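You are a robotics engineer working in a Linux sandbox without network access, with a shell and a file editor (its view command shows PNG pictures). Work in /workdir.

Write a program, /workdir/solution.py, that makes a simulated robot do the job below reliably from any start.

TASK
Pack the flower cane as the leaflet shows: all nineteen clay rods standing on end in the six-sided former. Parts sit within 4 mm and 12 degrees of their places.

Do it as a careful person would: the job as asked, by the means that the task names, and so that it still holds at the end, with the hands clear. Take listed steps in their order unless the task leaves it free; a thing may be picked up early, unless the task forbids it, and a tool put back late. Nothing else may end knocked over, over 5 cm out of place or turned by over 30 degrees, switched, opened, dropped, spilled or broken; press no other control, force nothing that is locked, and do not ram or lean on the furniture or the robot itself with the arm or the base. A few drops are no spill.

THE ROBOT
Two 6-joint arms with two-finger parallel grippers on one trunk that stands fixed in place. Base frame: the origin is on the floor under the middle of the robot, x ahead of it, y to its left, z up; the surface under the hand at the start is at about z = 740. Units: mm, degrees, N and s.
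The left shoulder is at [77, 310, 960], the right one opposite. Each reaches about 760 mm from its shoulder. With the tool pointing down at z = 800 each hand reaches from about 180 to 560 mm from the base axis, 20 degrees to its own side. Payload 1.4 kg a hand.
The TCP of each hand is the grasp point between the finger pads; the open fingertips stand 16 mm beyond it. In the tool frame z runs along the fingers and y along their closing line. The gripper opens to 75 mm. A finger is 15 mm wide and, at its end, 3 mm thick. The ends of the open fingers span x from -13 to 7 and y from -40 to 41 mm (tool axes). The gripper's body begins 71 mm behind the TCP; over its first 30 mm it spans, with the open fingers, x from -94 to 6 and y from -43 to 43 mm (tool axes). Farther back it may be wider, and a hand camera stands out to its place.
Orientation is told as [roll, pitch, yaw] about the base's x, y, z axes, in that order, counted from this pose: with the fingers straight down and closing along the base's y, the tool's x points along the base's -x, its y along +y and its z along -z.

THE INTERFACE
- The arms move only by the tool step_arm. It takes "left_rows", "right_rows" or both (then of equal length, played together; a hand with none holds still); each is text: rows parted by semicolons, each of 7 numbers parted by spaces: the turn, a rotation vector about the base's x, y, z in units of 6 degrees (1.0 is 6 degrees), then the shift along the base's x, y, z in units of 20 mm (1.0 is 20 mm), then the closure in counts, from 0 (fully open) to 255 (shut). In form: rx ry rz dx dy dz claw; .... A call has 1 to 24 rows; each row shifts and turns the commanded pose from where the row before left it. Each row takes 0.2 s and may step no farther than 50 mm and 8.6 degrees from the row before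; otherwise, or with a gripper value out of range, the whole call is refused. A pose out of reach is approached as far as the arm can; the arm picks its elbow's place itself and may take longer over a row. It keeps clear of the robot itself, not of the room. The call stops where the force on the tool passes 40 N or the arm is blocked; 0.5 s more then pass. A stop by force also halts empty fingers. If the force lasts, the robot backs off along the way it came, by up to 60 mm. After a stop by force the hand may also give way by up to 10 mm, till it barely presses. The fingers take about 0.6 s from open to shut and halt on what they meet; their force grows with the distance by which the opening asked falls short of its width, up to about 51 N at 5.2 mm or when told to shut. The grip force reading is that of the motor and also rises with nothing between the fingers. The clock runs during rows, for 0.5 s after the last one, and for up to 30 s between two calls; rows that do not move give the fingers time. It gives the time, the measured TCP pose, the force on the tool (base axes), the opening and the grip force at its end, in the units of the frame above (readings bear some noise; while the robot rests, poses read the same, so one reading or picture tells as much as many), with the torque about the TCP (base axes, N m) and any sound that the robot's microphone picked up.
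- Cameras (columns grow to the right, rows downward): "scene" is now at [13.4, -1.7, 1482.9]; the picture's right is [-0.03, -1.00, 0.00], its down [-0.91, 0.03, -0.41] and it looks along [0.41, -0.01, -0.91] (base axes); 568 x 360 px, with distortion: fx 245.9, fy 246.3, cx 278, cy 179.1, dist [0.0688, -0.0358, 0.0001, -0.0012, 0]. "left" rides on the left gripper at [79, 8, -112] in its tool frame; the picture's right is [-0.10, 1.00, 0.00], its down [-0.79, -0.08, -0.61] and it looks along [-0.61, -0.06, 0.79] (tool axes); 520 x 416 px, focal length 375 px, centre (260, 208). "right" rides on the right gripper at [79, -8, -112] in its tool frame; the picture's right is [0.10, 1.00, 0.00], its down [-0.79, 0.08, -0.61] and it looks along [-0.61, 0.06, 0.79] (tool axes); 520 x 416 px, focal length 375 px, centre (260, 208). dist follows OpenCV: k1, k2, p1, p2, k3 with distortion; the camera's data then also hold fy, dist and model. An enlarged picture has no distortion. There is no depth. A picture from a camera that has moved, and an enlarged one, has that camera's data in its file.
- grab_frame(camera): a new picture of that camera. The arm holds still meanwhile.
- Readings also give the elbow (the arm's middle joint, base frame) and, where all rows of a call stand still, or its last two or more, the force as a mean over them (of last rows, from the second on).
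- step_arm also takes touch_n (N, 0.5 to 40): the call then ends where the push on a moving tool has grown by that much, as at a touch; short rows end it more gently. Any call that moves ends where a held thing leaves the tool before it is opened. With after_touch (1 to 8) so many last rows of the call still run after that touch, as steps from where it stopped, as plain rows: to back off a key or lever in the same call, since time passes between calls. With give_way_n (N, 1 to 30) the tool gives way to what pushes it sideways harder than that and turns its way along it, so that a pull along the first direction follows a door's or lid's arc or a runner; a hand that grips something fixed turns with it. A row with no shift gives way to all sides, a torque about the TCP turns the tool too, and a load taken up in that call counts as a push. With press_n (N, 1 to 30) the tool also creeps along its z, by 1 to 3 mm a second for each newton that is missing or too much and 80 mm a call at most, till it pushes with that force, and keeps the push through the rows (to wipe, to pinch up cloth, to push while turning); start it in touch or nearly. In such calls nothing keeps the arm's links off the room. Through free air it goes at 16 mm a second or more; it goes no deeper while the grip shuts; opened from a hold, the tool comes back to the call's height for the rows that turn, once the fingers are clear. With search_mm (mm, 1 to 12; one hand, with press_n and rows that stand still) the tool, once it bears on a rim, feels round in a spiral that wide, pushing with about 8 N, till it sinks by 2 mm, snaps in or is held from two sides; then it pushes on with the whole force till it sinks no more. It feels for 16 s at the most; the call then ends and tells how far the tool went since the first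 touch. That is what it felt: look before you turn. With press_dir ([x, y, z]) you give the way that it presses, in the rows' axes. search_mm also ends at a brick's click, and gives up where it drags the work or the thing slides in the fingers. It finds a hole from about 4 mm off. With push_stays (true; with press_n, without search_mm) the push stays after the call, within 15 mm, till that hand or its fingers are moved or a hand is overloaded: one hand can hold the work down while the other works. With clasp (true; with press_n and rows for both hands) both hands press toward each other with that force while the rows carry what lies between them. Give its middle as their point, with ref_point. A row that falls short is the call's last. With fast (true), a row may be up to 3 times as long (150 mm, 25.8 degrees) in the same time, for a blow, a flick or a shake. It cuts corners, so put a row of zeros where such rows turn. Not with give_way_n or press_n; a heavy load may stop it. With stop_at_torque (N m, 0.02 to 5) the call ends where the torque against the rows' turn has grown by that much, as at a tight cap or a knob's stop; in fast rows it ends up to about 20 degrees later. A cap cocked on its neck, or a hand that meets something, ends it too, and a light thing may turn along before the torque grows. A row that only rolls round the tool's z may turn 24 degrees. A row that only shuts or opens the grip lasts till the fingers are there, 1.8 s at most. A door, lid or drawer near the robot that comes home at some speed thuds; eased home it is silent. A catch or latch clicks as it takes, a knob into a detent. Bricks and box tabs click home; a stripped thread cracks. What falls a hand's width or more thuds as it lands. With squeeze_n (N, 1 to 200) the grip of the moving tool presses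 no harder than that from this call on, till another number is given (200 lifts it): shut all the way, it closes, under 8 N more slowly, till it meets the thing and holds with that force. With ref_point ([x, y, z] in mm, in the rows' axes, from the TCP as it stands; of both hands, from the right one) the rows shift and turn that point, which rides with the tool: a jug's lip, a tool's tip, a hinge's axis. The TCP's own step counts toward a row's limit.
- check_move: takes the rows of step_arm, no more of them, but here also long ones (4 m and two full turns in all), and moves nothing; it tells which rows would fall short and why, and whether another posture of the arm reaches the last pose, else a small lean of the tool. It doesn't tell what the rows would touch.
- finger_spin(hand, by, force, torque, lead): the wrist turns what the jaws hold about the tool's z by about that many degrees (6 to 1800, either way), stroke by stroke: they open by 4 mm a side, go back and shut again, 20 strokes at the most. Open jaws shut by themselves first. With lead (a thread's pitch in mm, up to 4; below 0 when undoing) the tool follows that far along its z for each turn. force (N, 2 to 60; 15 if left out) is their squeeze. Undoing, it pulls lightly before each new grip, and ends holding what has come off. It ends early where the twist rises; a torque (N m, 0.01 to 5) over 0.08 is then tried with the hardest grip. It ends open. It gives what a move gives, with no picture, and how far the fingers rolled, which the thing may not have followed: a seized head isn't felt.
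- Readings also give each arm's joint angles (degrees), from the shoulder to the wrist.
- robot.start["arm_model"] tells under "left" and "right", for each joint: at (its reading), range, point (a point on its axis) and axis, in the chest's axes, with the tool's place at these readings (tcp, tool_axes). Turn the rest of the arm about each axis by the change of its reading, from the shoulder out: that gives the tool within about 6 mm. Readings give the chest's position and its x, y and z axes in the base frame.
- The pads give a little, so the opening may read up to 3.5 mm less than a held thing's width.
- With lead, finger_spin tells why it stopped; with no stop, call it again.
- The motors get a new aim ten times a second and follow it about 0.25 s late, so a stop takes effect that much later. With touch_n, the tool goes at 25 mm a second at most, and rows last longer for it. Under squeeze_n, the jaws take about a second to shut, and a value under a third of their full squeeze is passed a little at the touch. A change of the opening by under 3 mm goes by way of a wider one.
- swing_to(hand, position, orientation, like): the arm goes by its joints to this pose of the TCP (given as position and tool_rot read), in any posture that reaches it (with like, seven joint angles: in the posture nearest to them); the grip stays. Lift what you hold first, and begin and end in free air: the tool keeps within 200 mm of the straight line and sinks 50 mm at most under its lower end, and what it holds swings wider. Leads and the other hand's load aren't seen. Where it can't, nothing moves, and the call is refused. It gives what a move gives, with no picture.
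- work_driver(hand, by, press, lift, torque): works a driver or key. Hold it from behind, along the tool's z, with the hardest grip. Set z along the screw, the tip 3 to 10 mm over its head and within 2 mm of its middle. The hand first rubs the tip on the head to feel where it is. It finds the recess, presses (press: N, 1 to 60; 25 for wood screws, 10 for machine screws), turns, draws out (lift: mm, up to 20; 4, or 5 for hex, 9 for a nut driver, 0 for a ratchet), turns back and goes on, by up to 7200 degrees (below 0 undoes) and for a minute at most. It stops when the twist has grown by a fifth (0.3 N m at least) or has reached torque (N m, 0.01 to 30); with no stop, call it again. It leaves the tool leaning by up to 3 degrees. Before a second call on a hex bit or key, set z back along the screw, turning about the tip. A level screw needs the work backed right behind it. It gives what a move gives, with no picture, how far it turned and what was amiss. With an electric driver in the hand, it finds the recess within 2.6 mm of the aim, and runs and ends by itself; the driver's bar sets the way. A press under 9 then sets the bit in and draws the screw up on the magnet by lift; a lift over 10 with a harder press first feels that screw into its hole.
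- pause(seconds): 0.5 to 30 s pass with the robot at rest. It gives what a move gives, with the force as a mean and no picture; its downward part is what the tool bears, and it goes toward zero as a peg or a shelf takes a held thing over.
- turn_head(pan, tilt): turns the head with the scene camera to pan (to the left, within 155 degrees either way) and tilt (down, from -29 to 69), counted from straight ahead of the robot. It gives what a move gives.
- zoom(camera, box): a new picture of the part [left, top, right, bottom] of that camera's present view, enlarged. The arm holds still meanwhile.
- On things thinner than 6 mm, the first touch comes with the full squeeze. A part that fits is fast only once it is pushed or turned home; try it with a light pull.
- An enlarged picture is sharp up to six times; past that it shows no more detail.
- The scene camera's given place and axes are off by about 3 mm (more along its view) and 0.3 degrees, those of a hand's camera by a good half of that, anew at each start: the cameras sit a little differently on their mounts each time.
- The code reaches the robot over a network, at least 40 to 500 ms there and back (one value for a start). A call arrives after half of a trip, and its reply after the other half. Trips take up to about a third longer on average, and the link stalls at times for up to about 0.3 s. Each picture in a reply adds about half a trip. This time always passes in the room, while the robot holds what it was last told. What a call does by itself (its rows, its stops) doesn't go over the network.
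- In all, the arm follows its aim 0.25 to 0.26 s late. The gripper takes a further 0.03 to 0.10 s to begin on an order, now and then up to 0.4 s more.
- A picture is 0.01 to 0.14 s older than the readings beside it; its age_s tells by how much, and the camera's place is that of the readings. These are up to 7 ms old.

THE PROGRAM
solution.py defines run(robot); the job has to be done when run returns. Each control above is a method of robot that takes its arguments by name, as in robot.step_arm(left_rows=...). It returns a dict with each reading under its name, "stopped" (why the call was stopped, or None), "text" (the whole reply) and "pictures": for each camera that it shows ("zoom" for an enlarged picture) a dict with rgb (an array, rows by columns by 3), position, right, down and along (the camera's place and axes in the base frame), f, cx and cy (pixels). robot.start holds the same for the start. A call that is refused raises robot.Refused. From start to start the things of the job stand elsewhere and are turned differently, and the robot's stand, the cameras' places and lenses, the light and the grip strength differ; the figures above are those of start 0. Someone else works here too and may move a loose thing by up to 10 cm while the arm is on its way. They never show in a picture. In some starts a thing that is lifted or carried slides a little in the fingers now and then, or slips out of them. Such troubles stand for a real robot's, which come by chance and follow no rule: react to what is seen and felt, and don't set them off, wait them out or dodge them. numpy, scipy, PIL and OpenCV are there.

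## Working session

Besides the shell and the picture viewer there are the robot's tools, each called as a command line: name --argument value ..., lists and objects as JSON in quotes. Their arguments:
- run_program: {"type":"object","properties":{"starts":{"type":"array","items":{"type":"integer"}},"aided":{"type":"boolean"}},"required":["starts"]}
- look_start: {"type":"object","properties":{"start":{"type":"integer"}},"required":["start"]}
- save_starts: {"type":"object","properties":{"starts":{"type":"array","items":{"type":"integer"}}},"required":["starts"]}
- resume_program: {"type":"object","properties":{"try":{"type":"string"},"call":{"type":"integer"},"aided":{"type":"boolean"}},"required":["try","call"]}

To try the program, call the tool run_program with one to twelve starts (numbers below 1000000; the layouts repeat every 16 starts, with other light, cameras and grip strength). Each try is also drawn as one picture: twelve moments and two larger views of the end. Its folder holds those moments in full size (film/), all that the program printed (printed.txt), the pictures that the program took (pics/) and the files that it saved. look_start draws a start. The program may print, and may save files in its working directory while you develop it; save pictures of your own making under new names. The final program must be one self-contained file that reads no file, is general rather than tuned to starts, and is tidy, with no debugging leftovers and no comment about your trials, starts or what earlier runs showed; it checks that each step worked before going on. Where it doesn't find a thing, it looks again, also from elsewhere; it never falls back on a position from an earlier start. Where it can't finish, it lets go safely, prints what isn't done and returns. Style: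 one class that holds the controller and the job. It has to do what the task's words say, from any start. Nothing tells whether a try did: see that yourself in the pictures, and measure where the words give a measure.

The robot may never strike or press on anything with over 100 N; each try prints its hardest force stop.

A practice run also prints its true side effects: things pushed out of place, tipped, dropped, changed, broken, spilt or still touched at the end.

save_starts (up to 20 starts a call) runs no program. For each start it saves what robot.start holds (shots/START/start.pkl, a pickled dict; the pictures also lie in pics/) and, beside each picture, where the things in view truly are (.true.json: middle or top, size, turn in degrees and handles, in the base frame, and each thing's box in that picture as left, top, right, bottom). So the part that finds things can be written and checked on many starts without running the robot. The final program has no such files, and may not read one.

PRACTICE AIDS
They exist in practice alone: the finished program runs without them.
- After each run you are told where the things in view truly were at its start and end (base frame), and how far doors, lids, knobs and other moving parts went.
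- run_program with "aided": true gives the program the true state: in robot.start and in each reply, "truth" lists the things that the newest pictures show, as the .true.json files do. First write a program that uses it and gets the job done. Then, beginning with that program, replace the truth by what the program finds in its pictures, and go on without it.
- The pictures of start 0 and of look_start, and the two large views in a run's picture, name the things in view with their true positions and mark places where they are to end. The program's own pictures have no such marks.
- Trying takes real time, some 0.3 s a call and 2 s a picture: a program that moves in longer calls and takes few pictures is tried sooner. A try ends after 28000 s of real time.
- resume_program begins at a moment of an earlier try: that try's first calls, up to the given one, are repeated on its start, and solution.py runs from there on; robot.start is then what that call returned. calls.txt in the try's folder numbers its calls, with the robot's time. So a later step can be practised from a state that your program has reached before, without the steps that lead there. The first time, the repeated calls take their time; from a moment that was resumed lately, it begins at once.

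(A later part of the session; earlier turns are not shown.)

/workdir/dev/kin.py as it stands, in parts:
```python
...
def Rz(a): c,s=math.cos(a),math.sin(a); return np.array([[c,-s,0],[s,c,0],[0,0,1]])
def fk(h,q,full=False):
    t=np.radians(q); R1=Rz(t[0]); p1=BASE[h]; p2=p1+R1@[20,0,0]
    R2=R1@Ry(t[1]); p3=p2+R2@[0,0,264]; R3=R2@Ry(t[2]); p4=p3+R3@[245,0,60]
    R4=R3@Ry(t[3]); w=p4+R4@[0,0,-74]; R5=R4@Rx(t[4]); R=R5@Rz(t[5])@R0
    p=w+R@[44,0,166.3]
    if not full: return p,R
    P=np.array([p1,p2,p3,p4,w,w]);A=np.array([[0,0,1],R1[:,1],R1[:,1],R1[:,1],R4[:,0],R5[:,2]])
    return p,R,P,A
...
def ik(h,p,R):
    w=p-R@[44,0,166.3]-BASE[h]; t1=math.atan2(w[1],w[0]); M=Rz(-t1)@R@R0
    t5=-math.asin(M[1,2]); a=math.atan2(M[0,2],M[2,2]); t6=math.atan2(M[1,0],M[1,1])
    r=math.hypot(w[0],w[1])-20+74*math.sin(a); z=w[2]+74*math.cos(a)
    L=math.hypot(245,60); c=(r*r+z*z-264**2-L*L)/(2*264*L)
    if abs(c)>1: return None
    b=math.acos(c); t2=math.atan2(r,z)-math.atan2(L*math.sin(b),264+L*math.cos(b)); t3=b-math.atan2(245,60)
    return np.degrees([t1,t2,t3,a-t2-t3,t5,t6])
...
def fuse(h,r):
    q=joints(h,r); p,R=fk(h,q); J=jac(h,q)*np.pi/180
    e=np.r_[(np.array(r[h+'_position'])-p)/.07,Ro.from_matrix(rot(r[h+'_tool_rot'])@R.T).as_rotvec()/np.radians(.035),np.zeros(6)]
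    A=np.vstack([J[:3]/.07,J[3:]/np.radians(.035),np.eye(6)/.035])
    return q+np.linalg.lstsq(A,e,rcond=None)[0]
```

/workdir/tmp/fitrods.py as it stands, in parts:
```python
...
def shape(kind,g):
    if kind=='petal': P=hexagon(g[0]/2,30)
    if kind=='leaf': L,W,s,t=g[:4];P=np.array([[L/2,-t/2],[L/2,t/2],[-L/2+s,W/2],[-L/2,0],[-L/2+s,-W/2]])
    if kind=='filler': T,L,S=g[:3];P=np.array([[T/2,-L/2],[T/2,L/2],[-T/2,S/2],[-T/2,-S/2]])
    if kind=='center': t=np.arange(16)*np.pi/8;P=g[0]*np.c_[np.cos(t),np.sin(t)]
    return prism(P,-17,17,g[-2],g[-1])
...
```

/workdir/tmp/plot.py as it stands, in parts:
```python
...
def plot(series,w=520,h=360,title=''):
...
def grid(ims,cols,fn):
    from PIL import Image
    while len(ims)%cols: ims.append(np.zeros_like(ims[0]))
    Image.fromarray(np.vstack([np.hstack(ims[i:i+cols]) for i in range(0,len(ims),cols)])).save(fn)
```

View /workdir/tmp/a.png

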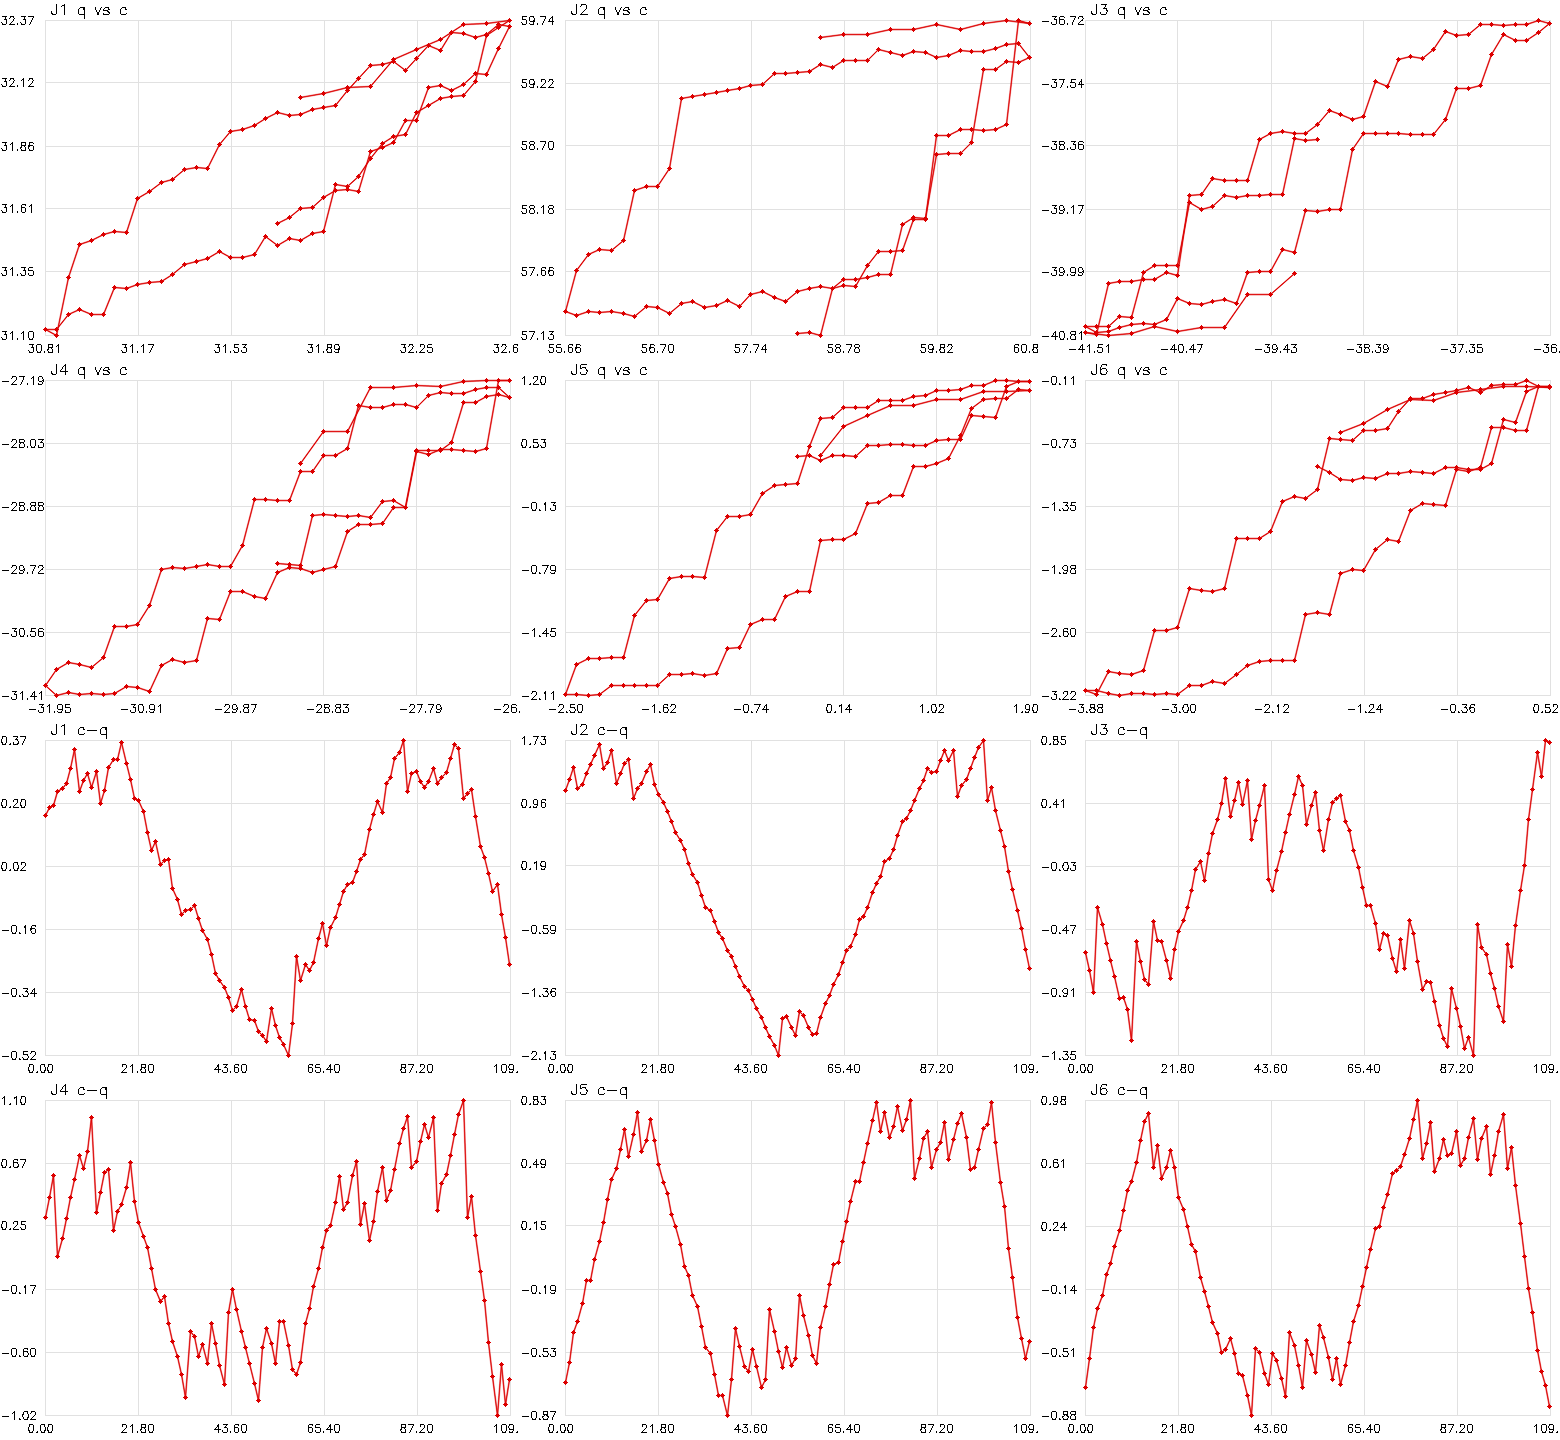

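```bash
cd /workdir; cat > dev/v1.py <<'E'
import cv2
TABLE_Z=740.; FLOOR_Z=748.
def pose(R=None,p=(0,0,0)):
    T=np.eye(4); T[:3,3]=p
    if R is not None: T[:3,:3]=R
    return T
def inv(T): return pose(T[:3,:3].T,-T[:3,:3].T@T[:3,3])
def apply(T,X): return X@T[:3,:3].T+T[:3,3]
def expv(v): return cv2.Rodrigues(np.array(v,float))[0]
def logv(R): return Ro.from_matrix(R).as_rotvec()
def inset(P,c):
    E=np.roll(P,-1,0)-P; n=np.c_[E[:,1],-E[:,0]]; n/=np.linalg.norm(n,axis=1)[:,None]
    m=np.roll(n,1,0); return P-c*(n+m)/(1+(n*m).sum(1))[:,None]
def hexagon(a,ph=0): t=np.radians(np.arange(6)*60+ph); return a/math.cos(math.pi/6)*np.c_[np.cos(t),np.sin(t)]
def ring(P,z): return np.c_[P,np.full(len(P),z)]
from scipy.spatial import ConvexHull
def planes(V):
    e=ConvexHull(V).equations; return e[np.unique(e.round(4),axis=0,return_index=True)[1]]
def hidden(F,eye,X,margin=0.05):
    a=F[:,:3]@eye+F[:,3]+margin; b=X@F[:,:3].T+F[:,3]+margin
    with np.errstate(divide='ignore',invalid='ignore'): t=a/(a-b)
    tin=np.where((a>0)&(b<=0),t,0).max(1); tout=np.where((a<=0)&(b>0),t,1).min(1)
    return ~((a>0)&(b>0)).any(1)&(tin<tout)
def marks(a,b,n1,n2,kind,step,trim):
    L=np.linalg.norm(b-a); t=(b-a)/L; m=int((L-2*trim)/step)+1
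    if L<2*trim: return []
    s=L/2+(np.arange(m)-(m-1)/2)*step
    return [np.r_[a+t*k,t,n1,n2,kind] for k in s]
OUTLINE,CREASE,LINE,STEP=range(4)
def former_model(ai=45.2,ao=53.1,h=15.85,c=1.5,w=74.6):
    Hi,Ho=hexagon(ai),hexagon(ao);M=[];S=[];up=np.array([0,0,1.])
    for i in range(6):
        j=(i+1)%6;P=np.array([Hi[i],Ho[i],Ho[j],Hi[j]])
        S.append(planes(np.vstack([ring(P,0),ring(P,h-c),ring(inset(P,c),h)])))
        n=Rz(np.radians(60*i+30))[:,0]
        for H,s in((Ho,1),(Hi,-1)):
            a,b=ring(H[[i,j]],0);sl=(s*n+up)/2**.5
            M+=marks(a,b,s*n,-up,OUTLINE,2.5,3)+marks(a+up*(h-c),b+up*(h-c),s*n,sl,CREASE,2.5,3)
            M+=marks(a+up*h-s*n*c,b+up*h-s*n*c,sl,up,OUTLINE,2.5,4)
    for i in range(4):
        R=Rz(i*np.pi/2);n=R[:,0]
        M+=marks(R@[w-.3,-w,-.3],R@[w-.3,w,-.3],n,up,OUTLINE,3,5)
    return dict(marks=np.array(M),solids=S)
FORMER=former_model()
def view(p):
    R=np.array([p['right'],p['down'],p['along']]).T; u,_,v=np.linalg.svd(R)
    return dict(T=pose(u@v,p['position']),f=np.array([p['f'],p.get('fy',p['f'])]),c=np.array([p['cx'],p['cy']])-.5,dist=np.array(p.get('dist',np.zeros(5)),float),
                rgb=p['rgb'],img=cv2.GaussianBlur(p['rgb'].astype(np.float32),(0,0),.6))
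def pix(v,X):
    x=X[...,:2]/np.maximum(X[...,2:],1e-3)
    if v['dist'].any():
        k1,k2,p1,p2,k3=v['dist'];r=np.minimum((x*x).sum(-1,keepdims=True),2.2);xy=x[...,:1]*x[...,1:]
        x=x*(1+r*(k1+r*(k2+r*k3)))+np.concatenate([2*p1*xy+p2*(r+2*x[...,:1]**2),p1*(r+2*x[...,1:]**2)+2*p2*xy],-1)
    return x*v['f']+v['c']
def sample(img,uv,border=cv2.BORDER_REPLICATE):
    uv=uv.astype(np.float32); return cv2.remap(img,uv[...,0],uv[...,1],cv2.INTER_LINEAR,borderMode=border)
def profile(img,uv,n,rad):
    s=np.arange(-rad,rad+1); t=np.c_[-n[:,1],n[:,0]]
    return sum(sample(img,uv[:,None]+k*t[:,None]+s[None,:,None]*n[:,None]) for k in(-1.5,0,1.5))/3
def peak(G,W,rad):
    s=np.arange(-rad,rad+1); C=G[:,1:-1]; S=C*W*((C>=G[:,2:])&(C>G[:,:-2]))
    k=np.argmax(S*np.exp(-.5*(s/rad)**2),1); i=np.arange(len(k))
    a,b,c=G[i,k],G[i,k+1],G[i,k+2]
    return s[k]+np.clip(.5*(a-c)/np.minimum(a-2*b+c,-1e-6),-1,1),S[i,k]
def visible(v,body,T,blockers=()):
    M=body['marks'];eye=inv(T)[:3,3];d=eye-M[:,:3];d/=np.linalg.norm(d,axis=1)[:,None]
    a,b=(d*M[:,6:9]).sum(1),(d*M[:,9:12]).sum(1);k=M[:,12]
    ok=np.where(k==OUTLINE,(a*b<0),np.where(k==CREASE,(np.maximum(a,b)>0)&((b>0)|(a>0)),a>.2))
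    M=M[ok];X=apply(T,M[:,:3]);uv=pix(v,X)
    ok=(uv>4).all(1)&(uv<np.array(v['rgb'].shape[1::-1])-5).all(1)&(X[:,2]>20)
    for F in body['solids']: ok&=~hidden(F,eye,M[:,:3])
    for F,Tb in blockers:
        Ti=inv(Tb);ok&=~hidden(F,Ti[:3,3],apply(Ti,X),-.5)
    M,X,uv=M[ok],X[ok],uv[ok];t=pix(v,X+M[:,3:6]@T[:3,:3].T*.1)-uv
    return M,uv,np.c_[t[:,1],-t[:,0]]/np.maximum(np.linalg.norm(t,axis=1),1e-9)[:,None]
def track(views,body,T,radii,prior,blockers=()):
    T0=T
    for rad in radii:
        obs=[];tot=0
        for v in views:
            M,uv,n=visible(v,body,T,blockers);tot+=len(M)
            if not len(M): continue
            P=profile(v['img'],uv,n,rad+2);G=np.linalg.norm(P[:,2:]-P[:,:-2],axis=2)/2
            o,w=peak(G,1,rad);ok=w>3
            obs.append((v,M[ok,:3],uv[ok]+o[ok,None]*n[ok],n[ok],np.minimum(w[ok]/20,1)))
        for it in range(5):
            J=[];r=[];W=[]
            for v,X,u,n,w in obs:
                Xc=apply(T,X);g=np.c_[n*v['f'],-(n*v['f']*Xc[:,:2]).sum(1)/Xc[:,2]]/Xc[:,2:]
                J.append(np.c_[g,np.cross(Xc-T[:3,3],g)]);r.append(((u-pix(v,Xc))*n).sum(1));W.append(w)
            J,r,W=np.vstack(J),np.concatenate(r),np.concatenate(W)
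            sc=max(rad*.5*.7**it*.6,.25);W=W/(1+(r/sc)**2)**2/(sc*sc*8)
            e=np.r_[T0[:3,3]-T[:3,3],logv(T0[:3,:3]@T[:3,:3].T)]
            H=J.T@(J*W[:,None]);d=np.linalg.solve(H+prior,J.T@(W*r)+prior@e)
            T=pose(expv(d[3:])@T[:3,:3],T[:3,3]+d[:3])
    return T,H,(np.abs(r)<.7).sum()/tot,obs
def find_former(v):
    xs=np.arange(200,760,2.);ys=np.arange(-450,450,2.);G=np.stack(np.meshgrid(xs,ys,[FLOOR_Z+12],indexing='ij'),-1)[:,:,0]
    I=np.log(sample(v['img'],pix(v,apply(inv(v['T']),G))).mean(2)+10)
    k=np.arange(-44,45)*2.;P=np.stack(np.meshgrid(k,k,indexing='ij'),-1);best=(-9,)
    for a in np.radians(np.arange(-90,90,5)):
        Q=P@Rz(a)[:2,:2];r=(Q@hexagon(1,30).T*math.cos(math.pi/6)).max(2)
        wall=(r>46)&(r<52);plate=(r>58)&(np.abs(Q).max(2)<66);K=np.float32(wall/wall.sum()-plate/plate.sum())
        S=cv2.filter2D(I,-1,K);i,j=np.unravel_index(S.argmax(),S.shape)
        if S[i,j]>best[0]: best=(S[i,j],pose(Rz(a),[xs[i],ys[j],FLOOR_Z]))
    return best
def info(sp,sr): return np.diag(np.r_[np.ones(3)/sp**2,np.ones(3)/np.radians(sr)**2])
def lock_former(v,T):
    M,uv,n=visible(v,FORMER,T); g=v['img'].mean(2)
    gx,gy=[cv2.GaussianBlur(cv2.Sobel(np.log(g+15),cv2.CV_32F,*d),(0,0),1.5) for d in((1,0),(0,1))]
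    c=pix(v,T[:3,3]);sh=np.stack(np.meshgrid(*[np.arange(-48,49,2.)]*2),-1).reshape(-1,1,2);best=[]
    for a in np.radians(np.arange(-8,8.1,2)):
      for s in(.95,1,1.05):
        R=expv(a*T[:3,2]);T2=pose(R@T[:3,:3],T[:3,3]*s);M,uv,n=visible(v,FORMER,T2);uv,n=uv[::2],n[::2]
        S=np.minimum(np.abs(sample(gx,uv+sh,0)*n[:,0]+sample(gy,uv+sh,0)*n[:,1]),1.2).mean(1);k=S.argmax()
        u=(c+sh[k,0]-v['c'])/v['f'];d0=T[:3,3]/np.linalg.norm(T[:3,3]);d1=np.r_[u,1]/np.linalg.norm(np.r_[u,1])
        best.append((S[k],pose(expv(np.cross(d0,d1)))@T2))
    return max(best,key=lambda b:b[0])[1]
E
cat > tmp/k3.py <<'E'
import sys,time
for f in('xlib','kin','v1'): exec(open(f'dev/{f}.py').read())
sys.path.insert(0,'tmp');from plot import *
np.set_printoptions(precision=2,suppress=True,linewidth=200,floatmode='fixed',sign=' ')
for s in range(16):
    d=pickle.load(open(f'shots/{s}/start.pkl','rb'));t=time.time();sc,T=find_former(view(d['pictures']['scene']));print(s,round(sc,2),T[:3,3],np.degrees(logv(T[:3,:3]))[2].round(),round(time.time()-t,2))
st,log=pickle.load(open('runs/008_start10/log.pkl','rb'));h='right'
TF=pose(Rz(0.005),[467,-42.3,748]);D=[];T=None
for n,k,r,c in log:
    if n=='step_arm': last=r
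    if n=='grab_frame':
        v=view(r['pictures'][h]);q=fuse(h,last)
        if T is None: E=lock_former(v,inv(v['T'])@TF)@inv(TF)@v['T']
        T,H,ql,_=track([v],FORMER,E@inv(v['T'])@TF,[6,4,3,2,2],info(20,10));E=T@inv(TF)@v['T']
        Tc=TF@inv(T); mount=inv(pose(*fk(h,q)[::-1]))@v['T']
        if not D: M0=mount
        Tt=Tc@inv(M0);qt=ik(h,Tt[:3,3],Tt[:3,:3])
        D.append((ik(h,*c[h]),q,qt,Tt[:3,3]-fk(h,q)[0]));print(round(ql,2),qt-q,Tt[:3,3]-fk(h,q)[0],mount[:3,3])
C,Q,QT,DP=map(np.array,zip(*D))
grid([plot([(C[:28,j],Q[:28,j]),(C[:28,j],QT[:28,j]-(QT-Q)[:,j].mean())],title=f'J{j+1} read, true vs c') for j in range(6)]+[plot([(Q[:,j],(QT-Q)[:,j])],title=f'J{j+1} true-read vs read') for j in range(6)],3,'tmp/a.png')
E
python3 tmp/k3.py
```

```text
0 0.77 [516.00 -98.00 748.00] 0.0 0.36
1 0.89 [462.00 -48.00 748.00] 0.0 0.35
2 0.69 [ 696.00 -176.00  748.00] -70.0 0.34
3 0.81 [562.00 -46.00 748.00] 0.0 0.35
4 0.6 [ 512.00    4.00  748.00] 0.0 0.34
5 0.83 [ 466.00 -146.00  748.00] 0.0 0.34
6 0.82 [ 460.00 -146.00  748.00] 0.0 0.3
7 0.82 [464.00  -2.00 748.00] 0.0 0.33
8 0.83 [ 510.00   50.00  748.00] 0.0 0.29
9 0.75 [ 464.00 -152.00  748.00] 0.0 0.29
10 0.84 [466.00 -42.00 748.00] 0.0 0.28
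11 0.85 [ 468.00 -156.00  748.00] 0.0 0.28
12 0.84 [ 468.00 -106.00  748.00] 0.0 0.29
13 0.82 [512.00 -96.00 748.00] 0.0 0.28
14 0.87 [ 464.00   50.00  748.00] 0.0 0.28
15 0.84 [472.00 -46.00 748.00] 0.0 0.27
0.97 [ 0.06 -1.14  1.81 -2.11  0.27 -5.60] [-0.17  6.42  1.69] [  78.81   -8.57 -112.03]
0.96 [-0.02 -1.13  1.78 -2.06  0.23 -5.61] [ 0.19  5.75  1.67] [  78.96   -8.73 -112.16]
0.97 [-0.07 -1.06  1.63 -1.94  0.17 -5.71] [ 0.53  5.34  1.83] [  79.06   -8.72 -112.38]
0.95 [-0.11 -0.93  1.42 -1.74  0.27 -5.68] [ 0.49  5.20  1.60] [  79.09   -8.76 -112.13]
0.94 [-0.09 -1.03  1.59 -1.93  0.25 -5.73] [ 0.60  5.48  1.67] [  78.85   -8.15 -112.48]
0.94 [-0.10 -1.09  1.66 -1.98  0.19 -5.66] [ 0.72  5.21  1.83] [  78.93   -8.57 -112.39]
0.94 [-0.07 -0.98  1.51 -1.88  0.27 -5.66] [ 0.47  5.67  1.60] [  78.97   -8.59 -112.39]
0.92 [ 0.12 -1.19  1.97 -2.24  0.18 -5.55] [-0.37  6.63  1.26] [  79.06   -8.68 -112.44]
0.94 [ 0.11 -1.09  1.74 -2.06  0.36 -5.50] [-0.48  7.02  1.49] [  78.84   -8.93 -112.25]
0.92 [ 0.27 -1.05  1.76 -2.07  0.33 -5.54] [-1.32  8.09  1.13] [  78.89   -8.56 -112.19]
0.9 [ 0.20 -0.72  1.21 -1.62  0.49 -5.60] [-1.28  8.00  0.76] [  79.06   -8.78 -111.99]
0.88 [ 0.19 -0.66  1.09 -1.58  0.57 -5.55] [-1.12  8.18  0.70] [  78.78   -8.58 -112.20]
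0.9 [ 0.20 -0.77  1.32 -1.74  0.52 -5.54] [-1.20  8.08  0.57] [  78.90   -8.80 -112.23]
0.93 [ 0.26 -0.79  1.37 -1.80  0.48 -5.54] [-1.31  8.42  0.56] [  78.98   -8.69 -112.14]
0.92 [ 0.24 -0.73  1.20 -1.67  0.52 -5.50] [-1.12  8.49  0.81] [  78.65   -8.88 -112.40]
0.94 [ 0.28 -0.80  1.38 -1.80  0.40 -5.51] [-1.19  8.37  0.61] [  78.78   -8.63 -112.30]
0.94 [ 0.13 -0.58  0.90 -1.41  0.46 -5.49] [-0.48  7.45  0.83] [  78.76   -8.50 -112.13]
0.95 [ 0.04 -0.88  1.44 -1.82  0.38 -5.53] [-0.10  6.56  1.00] [  78.93   -9.01 -112.19]
0.95 [-0.03 -0.86  1.38 -1.75  0.28 -5.62] [ 0.28  5.84  1.11] [  79.18   -8.61 -111.94]
0.96 [-0.02 -1.00  1.56 -1.91  0.20 -5.66] [ 0.46  5.80  1.49] [  78.79   -8.69 -112.35]
0.96 [-0.01 -1.04  1.62 -1.91  0.13 -5.66] [ 0.35  5.60  1.55] [  79.04   -8.71 -112.21]
0.96 [-0.03 -1.09  1.68 -2.01  0.13 -5.70] [ 0.58  5.64  1.81] [  78.77   -8.57 -112.31]
0.96 [-0.08 -1.10  1.74 -2.02  0.17 -5.58] [ 0.55  5.15  1.60] [  79.00   -8.94 -112.19]
0.96 [-0.08 -1.05  1.59 -1.91  0.21 -5.70] [ 0.59  5.40  1.79] [  79.12   -8.60 -112.26]
0.95 [-0.10 -1.07  1.67 -1.95  0.18 -5.69] [ 0.57  5.08  1.66] [  79.08   -8.54 -112.18]
0.92 [-0.08 -1.22  2.00 -2.28  0.17 -5.62] [ 0.66  5.28  1.36] [  78.97   -8.39 -112.08]
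0.94 [ 0.03 -1.01  1.62 -1.98  0.32 -5.58] [-0.09  6.44  1.28] [  78.72   -8.74 -112.04]
0.93 [ 0.20 -0.99  1.63 -1.97  0.48 -5.50] [-1.18  7.96  1.16] [  79.04   -8.57 -112.19]
0.92 [ 0.18 -0.94  1.61 -2.00  0.35 -5.60] [-0.77  7.56  0.74] [  78.92   -8.75 -112.12]
0.95 [-0.05 -0.96  1.56 -1.89  0.40 -5.58] [ 0.00  5.90  1.20] [  79.10   -8.54 -112.20]
0.95 [ 0.28 -1.00  1.64 -1.96  0.18 -5.68] [-0.90  7.97  1.29] [  79.02   -8.42 -112.31]
0.95 [ 0.03 -1.08  1.70 -2.03  0.27 -5.62] [ 0.06  6.32  1.40] [  78.92   -8.77 -112.36]
0.96 [-0.00 -1.02  1.72 -2.02  0.23 -5.61] [ 0.05  5.91  1.04] [  78.99   -8.96 -112.06]
0.93 [ 0.24 -1.01  1.66 -1.99  0.16 -5.61] [-0.73  7.48  1.13] [  78.92   -8.65 -112.15]
0.91 [ 0.13 -0.81  1.21 -1.68  0.31 -5.71] [-0.32  7.32  1.18] [  79.03   -8.38 -112.08]
0.93 [ 0.03 -0.96  1.53 -1.85  0.36 -5.59] [-0.40  6.36  1.37] [  79.01   -8.73 -112.23]
0.94 [ 0.06 -0.88  1.42 -1.79  0.37 -5.54] [-0.44  6.62  1.10] [  78.82   -8.61 -112.13]
0.92 [ 0.10 -0.60  0.80 -1.35  0.46 -5.54] [-0.06  7.40  1.40] [  78.93   -8.38 -112.18]
0.95 [ 0.03 -0.92  1.44 -1.85  0.33 -5.59] [ 0.08  6.49  1.32] [  79.02   -8.74 -112.06]
0.92 [ 0.02 -0.85  1.38 -1.78  0.42 -5.59] [-0.31  6.60  1.09] [  78.92   -8.43 -112.21]
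```

View /workdir/tmp/a.png

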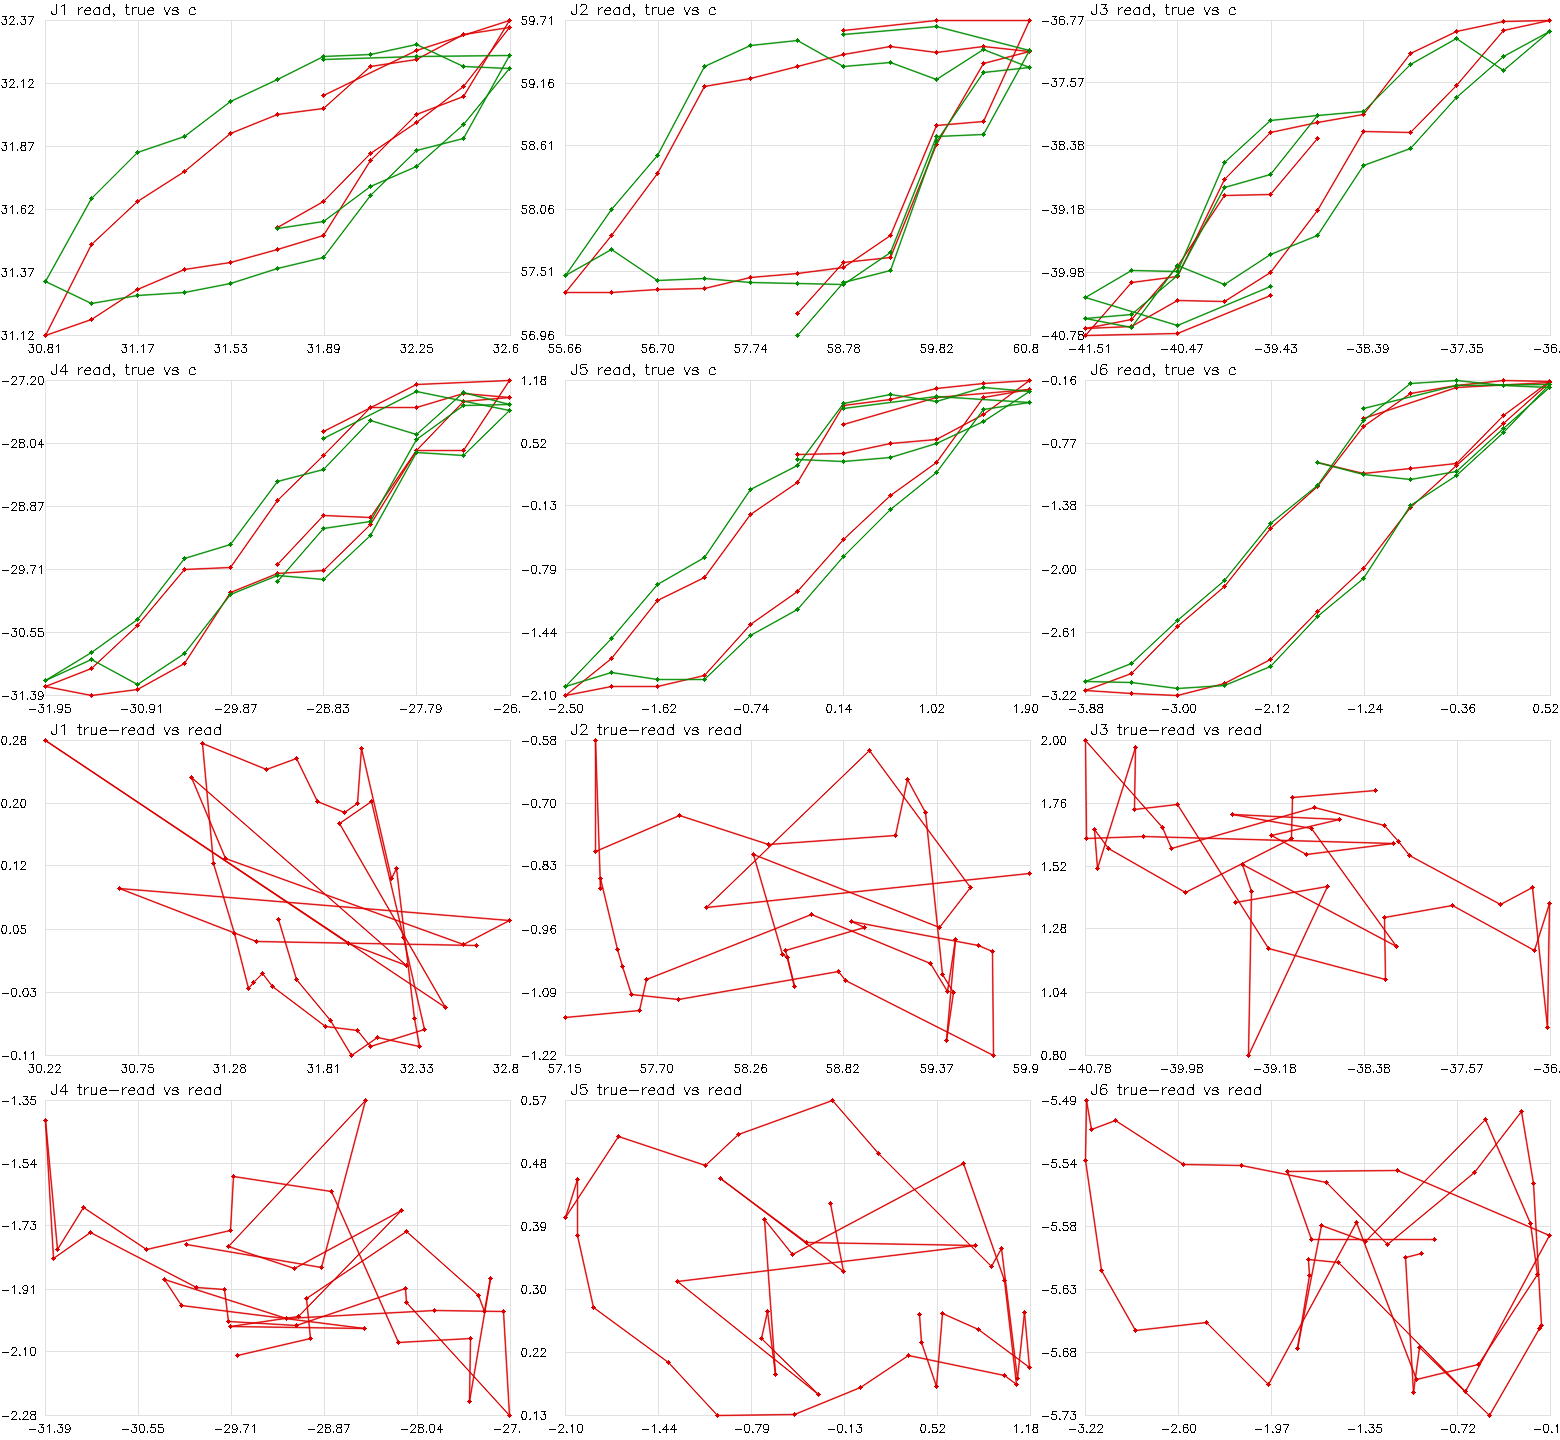

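```bash
cd /workdir; ls; ls dev tmp runs; wc -l dev/*.py; cat dev/kin.py; cat dev/xlib.py
```

```text
dev
pics
runs
shots
solution.py
start0
tmp
dev:
e1.py
e2.py
e3.py
e4.py
e5.py
kin.py
v1.py
vis0.py
xlib.py

runs:
002_start1
003_start0
004_start10
005_start10
006_start10
007_start7
007_start8
008_start10

tmp:
a.png
b.png
fitformer.py
fitrods.py
geo.py
k1.py
k2.py
k3.py
kin0.py
m0.png
m1.png
mo.py
mont.py
plot.py
t.py
   34 dev/e1.py
   31 dev/e2.py
   34 dev/e3.py
   17 dev/e4.py
   27 dev/e5.py
   30 dev/kin.py
  118 dev/v1.py
   45 dev/vis0.py
   34 dev/xlib.py
  370 total
BASE={'left':np.array([60.,300,960]),'right':np.array([60.,-300,960])}
def Rx(a): c,s=math.cos(a),math.sin(a); return np.array([[1,0,0],[0,c,-s],[0,s,c]])
def Ry(a): c,s=math.cos(a),math.sin(a); return np.array([[c,0,s],[0,1,0],[-s,0,c]])
def Rz(a): c,s=math.cos(a),math.sin(a); return np.array([[c,-s,0],[s,c,0],[0,0,1]])
def fk(h,q,full=False):
    t=np.radians(q); R1=Rz(t[0]); p1=BASE[h]; p2=p1+R1@[20,0,0]
    R2=R1@Ry(t[1]); p3=p2+R2@[0,0,264]; R3=R2@Ry(t[2]); p4=p3+R3@[245,0,60]
    R4=R3@Ry(t[3]); w=p4+R4@[0,0,-74]; R5=R4@Rx(t[4]); R=R5@Rz(t[5])@R0
    p=w+R@[44,0,166.3]
    if not full: return p,R
    P=np.array([p1,p2,p3,p4,w,w]);A=np.array([[0,0,1],R1[:,1],R1[:,1],R1[:,1],R4[:,0],R5[:,2]])
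    return p,R,P,A
def jac(h,q):
    p,R,P,A=fk(h,q,True); return np.vstack([np.cross(A,p-P).T,A.T])
def ik(h,p,R):
    w=p-R@[44,0,166.3]-BASE[h]; t1=math.atan2(w[1],w[0]); M=Rz(-t1)@R@R0
    t5=-math.asin(M[1,2]); a=math.atan2(M[0,2],M[2,2]); t6=math.atan2(M[1,0],M[1,1])
    r=math.hypot(w[0],w[1])-20+74*math.sin(a); z=w[2]+74*math.cos(a)
    L=math.hypot(245,60); c=(r*r+z*z-264**2-L*L)/(2*264*L)
    if abs(c)>1: return None
    b=math.acos(c); t2=math.atan2(r,z)-math.atan2(L*math.sin(b),264+L*math.cos(b)); t3=b-math.atan2(245,60)
    return np.degrees([t1,t2,t3,a-t2-t3,t5,t6])
def joints(h,r):
    j=r[h+'_joint angles']; s=1 if h=='right' else -1
    return np.array([s*j[0],j[1],j[3]-90,j[4]-90,-s*(j[5]-90),-s*j[6]])
def fuse(h,r):
    q=joints(h,r); p,R=fk(h,q); J=jac(h,q)*np.pi/180
    e=np.r_[(np.array(r[h+'_position'])-p)/.07,Ro.from_matrix(rot(r[h+'_tool_rot'])@R.T).as_rotvec()/np.radians(.035),np.zeros(6)]
    A=np.vstack([J[:3]/.07,J[3:]/np.radians(.035),np.eye(6)/.035])
    return q+np.linalg.lstsq(A,e,rcond=None)[0]
import numpy as np, pickle, math
from scipy.spatial.transform import Rotation as Ro
R0=np.diag([-1.,1,-1])
def rot(rpy): return Ro.from_euler('xyz',rpy,degrees=True).as_matrix()@R0
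def tool(yaw,tilt): return Ro.from_euler('yz',[-tilt,yaw],degrees=True).as_matrix()@R0
class X:
    def __init__(s,robot):
        s.robot=robot; s.last=robot.start; s.log=[]
        s.cmd={h:s.pose(h) for h in('left','right')}; s.claw={'left':0,'right':0}
    def pose(s,h): return np.array(s.last[h+'_position']),rot(s.last[h+'_tool_rot'])
    def call(s,name,**k):
        r=getattr(s.robot,name)(**k)
        if 'left_position' in r: s.last=r
        s.log.append((name,k,{a:b for a,b in r.items()},dict(s.cmd)))
        return r
    def move(s,h,p,R=None,claw=None,step=40,ang=8,hold=0,**k):
        p0,Ra=s.cmd[h]; p=np.array(p,float)
        if R is None: R=Ra
        if claw is not None: s.claw[h]=claw
        rv=np.degrees(Ro.from_matrix(R@Ra.T).as_rotvec()); d=p-p0
        n=max(1,math.ceil(np.linalg.norm(d)/step),math.ceil(np.linalg.norm(rv)/ang))
        rows=[' '.join('%.5f'%v for v in [*(rv/n/6),*(d/n/20)])+' %d'%s.claw[h]]*n+['0 0 0 0 0 0 %d'%s.claw[h]]*hold
        s.cmd[h]=(p,R)
        for i in range(0,len(rows),24):
            r=s.call('step_arm',**{h+'_rows':';'.join(rows[i:i+24])},**k)
        q,Q=s.pose(h)
        print(h,'t',r['time'],'cmd',p.round(1),'err',(q-p).round(1),np.degrees(Ro.from_matrix(Q@R.T).as_rotvec()).round(1),'F',r[h+'_force'],'gap',r[h+'_finger_gap'],r[h+'_grasp_force'],'q',r[h+'_joint angles'],r['stopped'],list(r.get('pictures',{})))
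        return r
    def grab(s,c): return s.call('grab_frame',camera=c)['pictures'][c]
    def zoom(s,c,b): return s.call('zoom',camera=c,box=[int(v) for v in b])['pictures']['zoom']
    def save(s): pickle.dump((s.robot.start,s.log),open('log.pkl','wb'))
def proj(p,P):
    d=np.array(P,float)-p['position']; z=d@p['along']
    return np.stack([p['cx']+p['f']*(d@p['right'])/z,p['cy']+p.get('fy',p['f'])*(d@p['down'])/z],-1)
```

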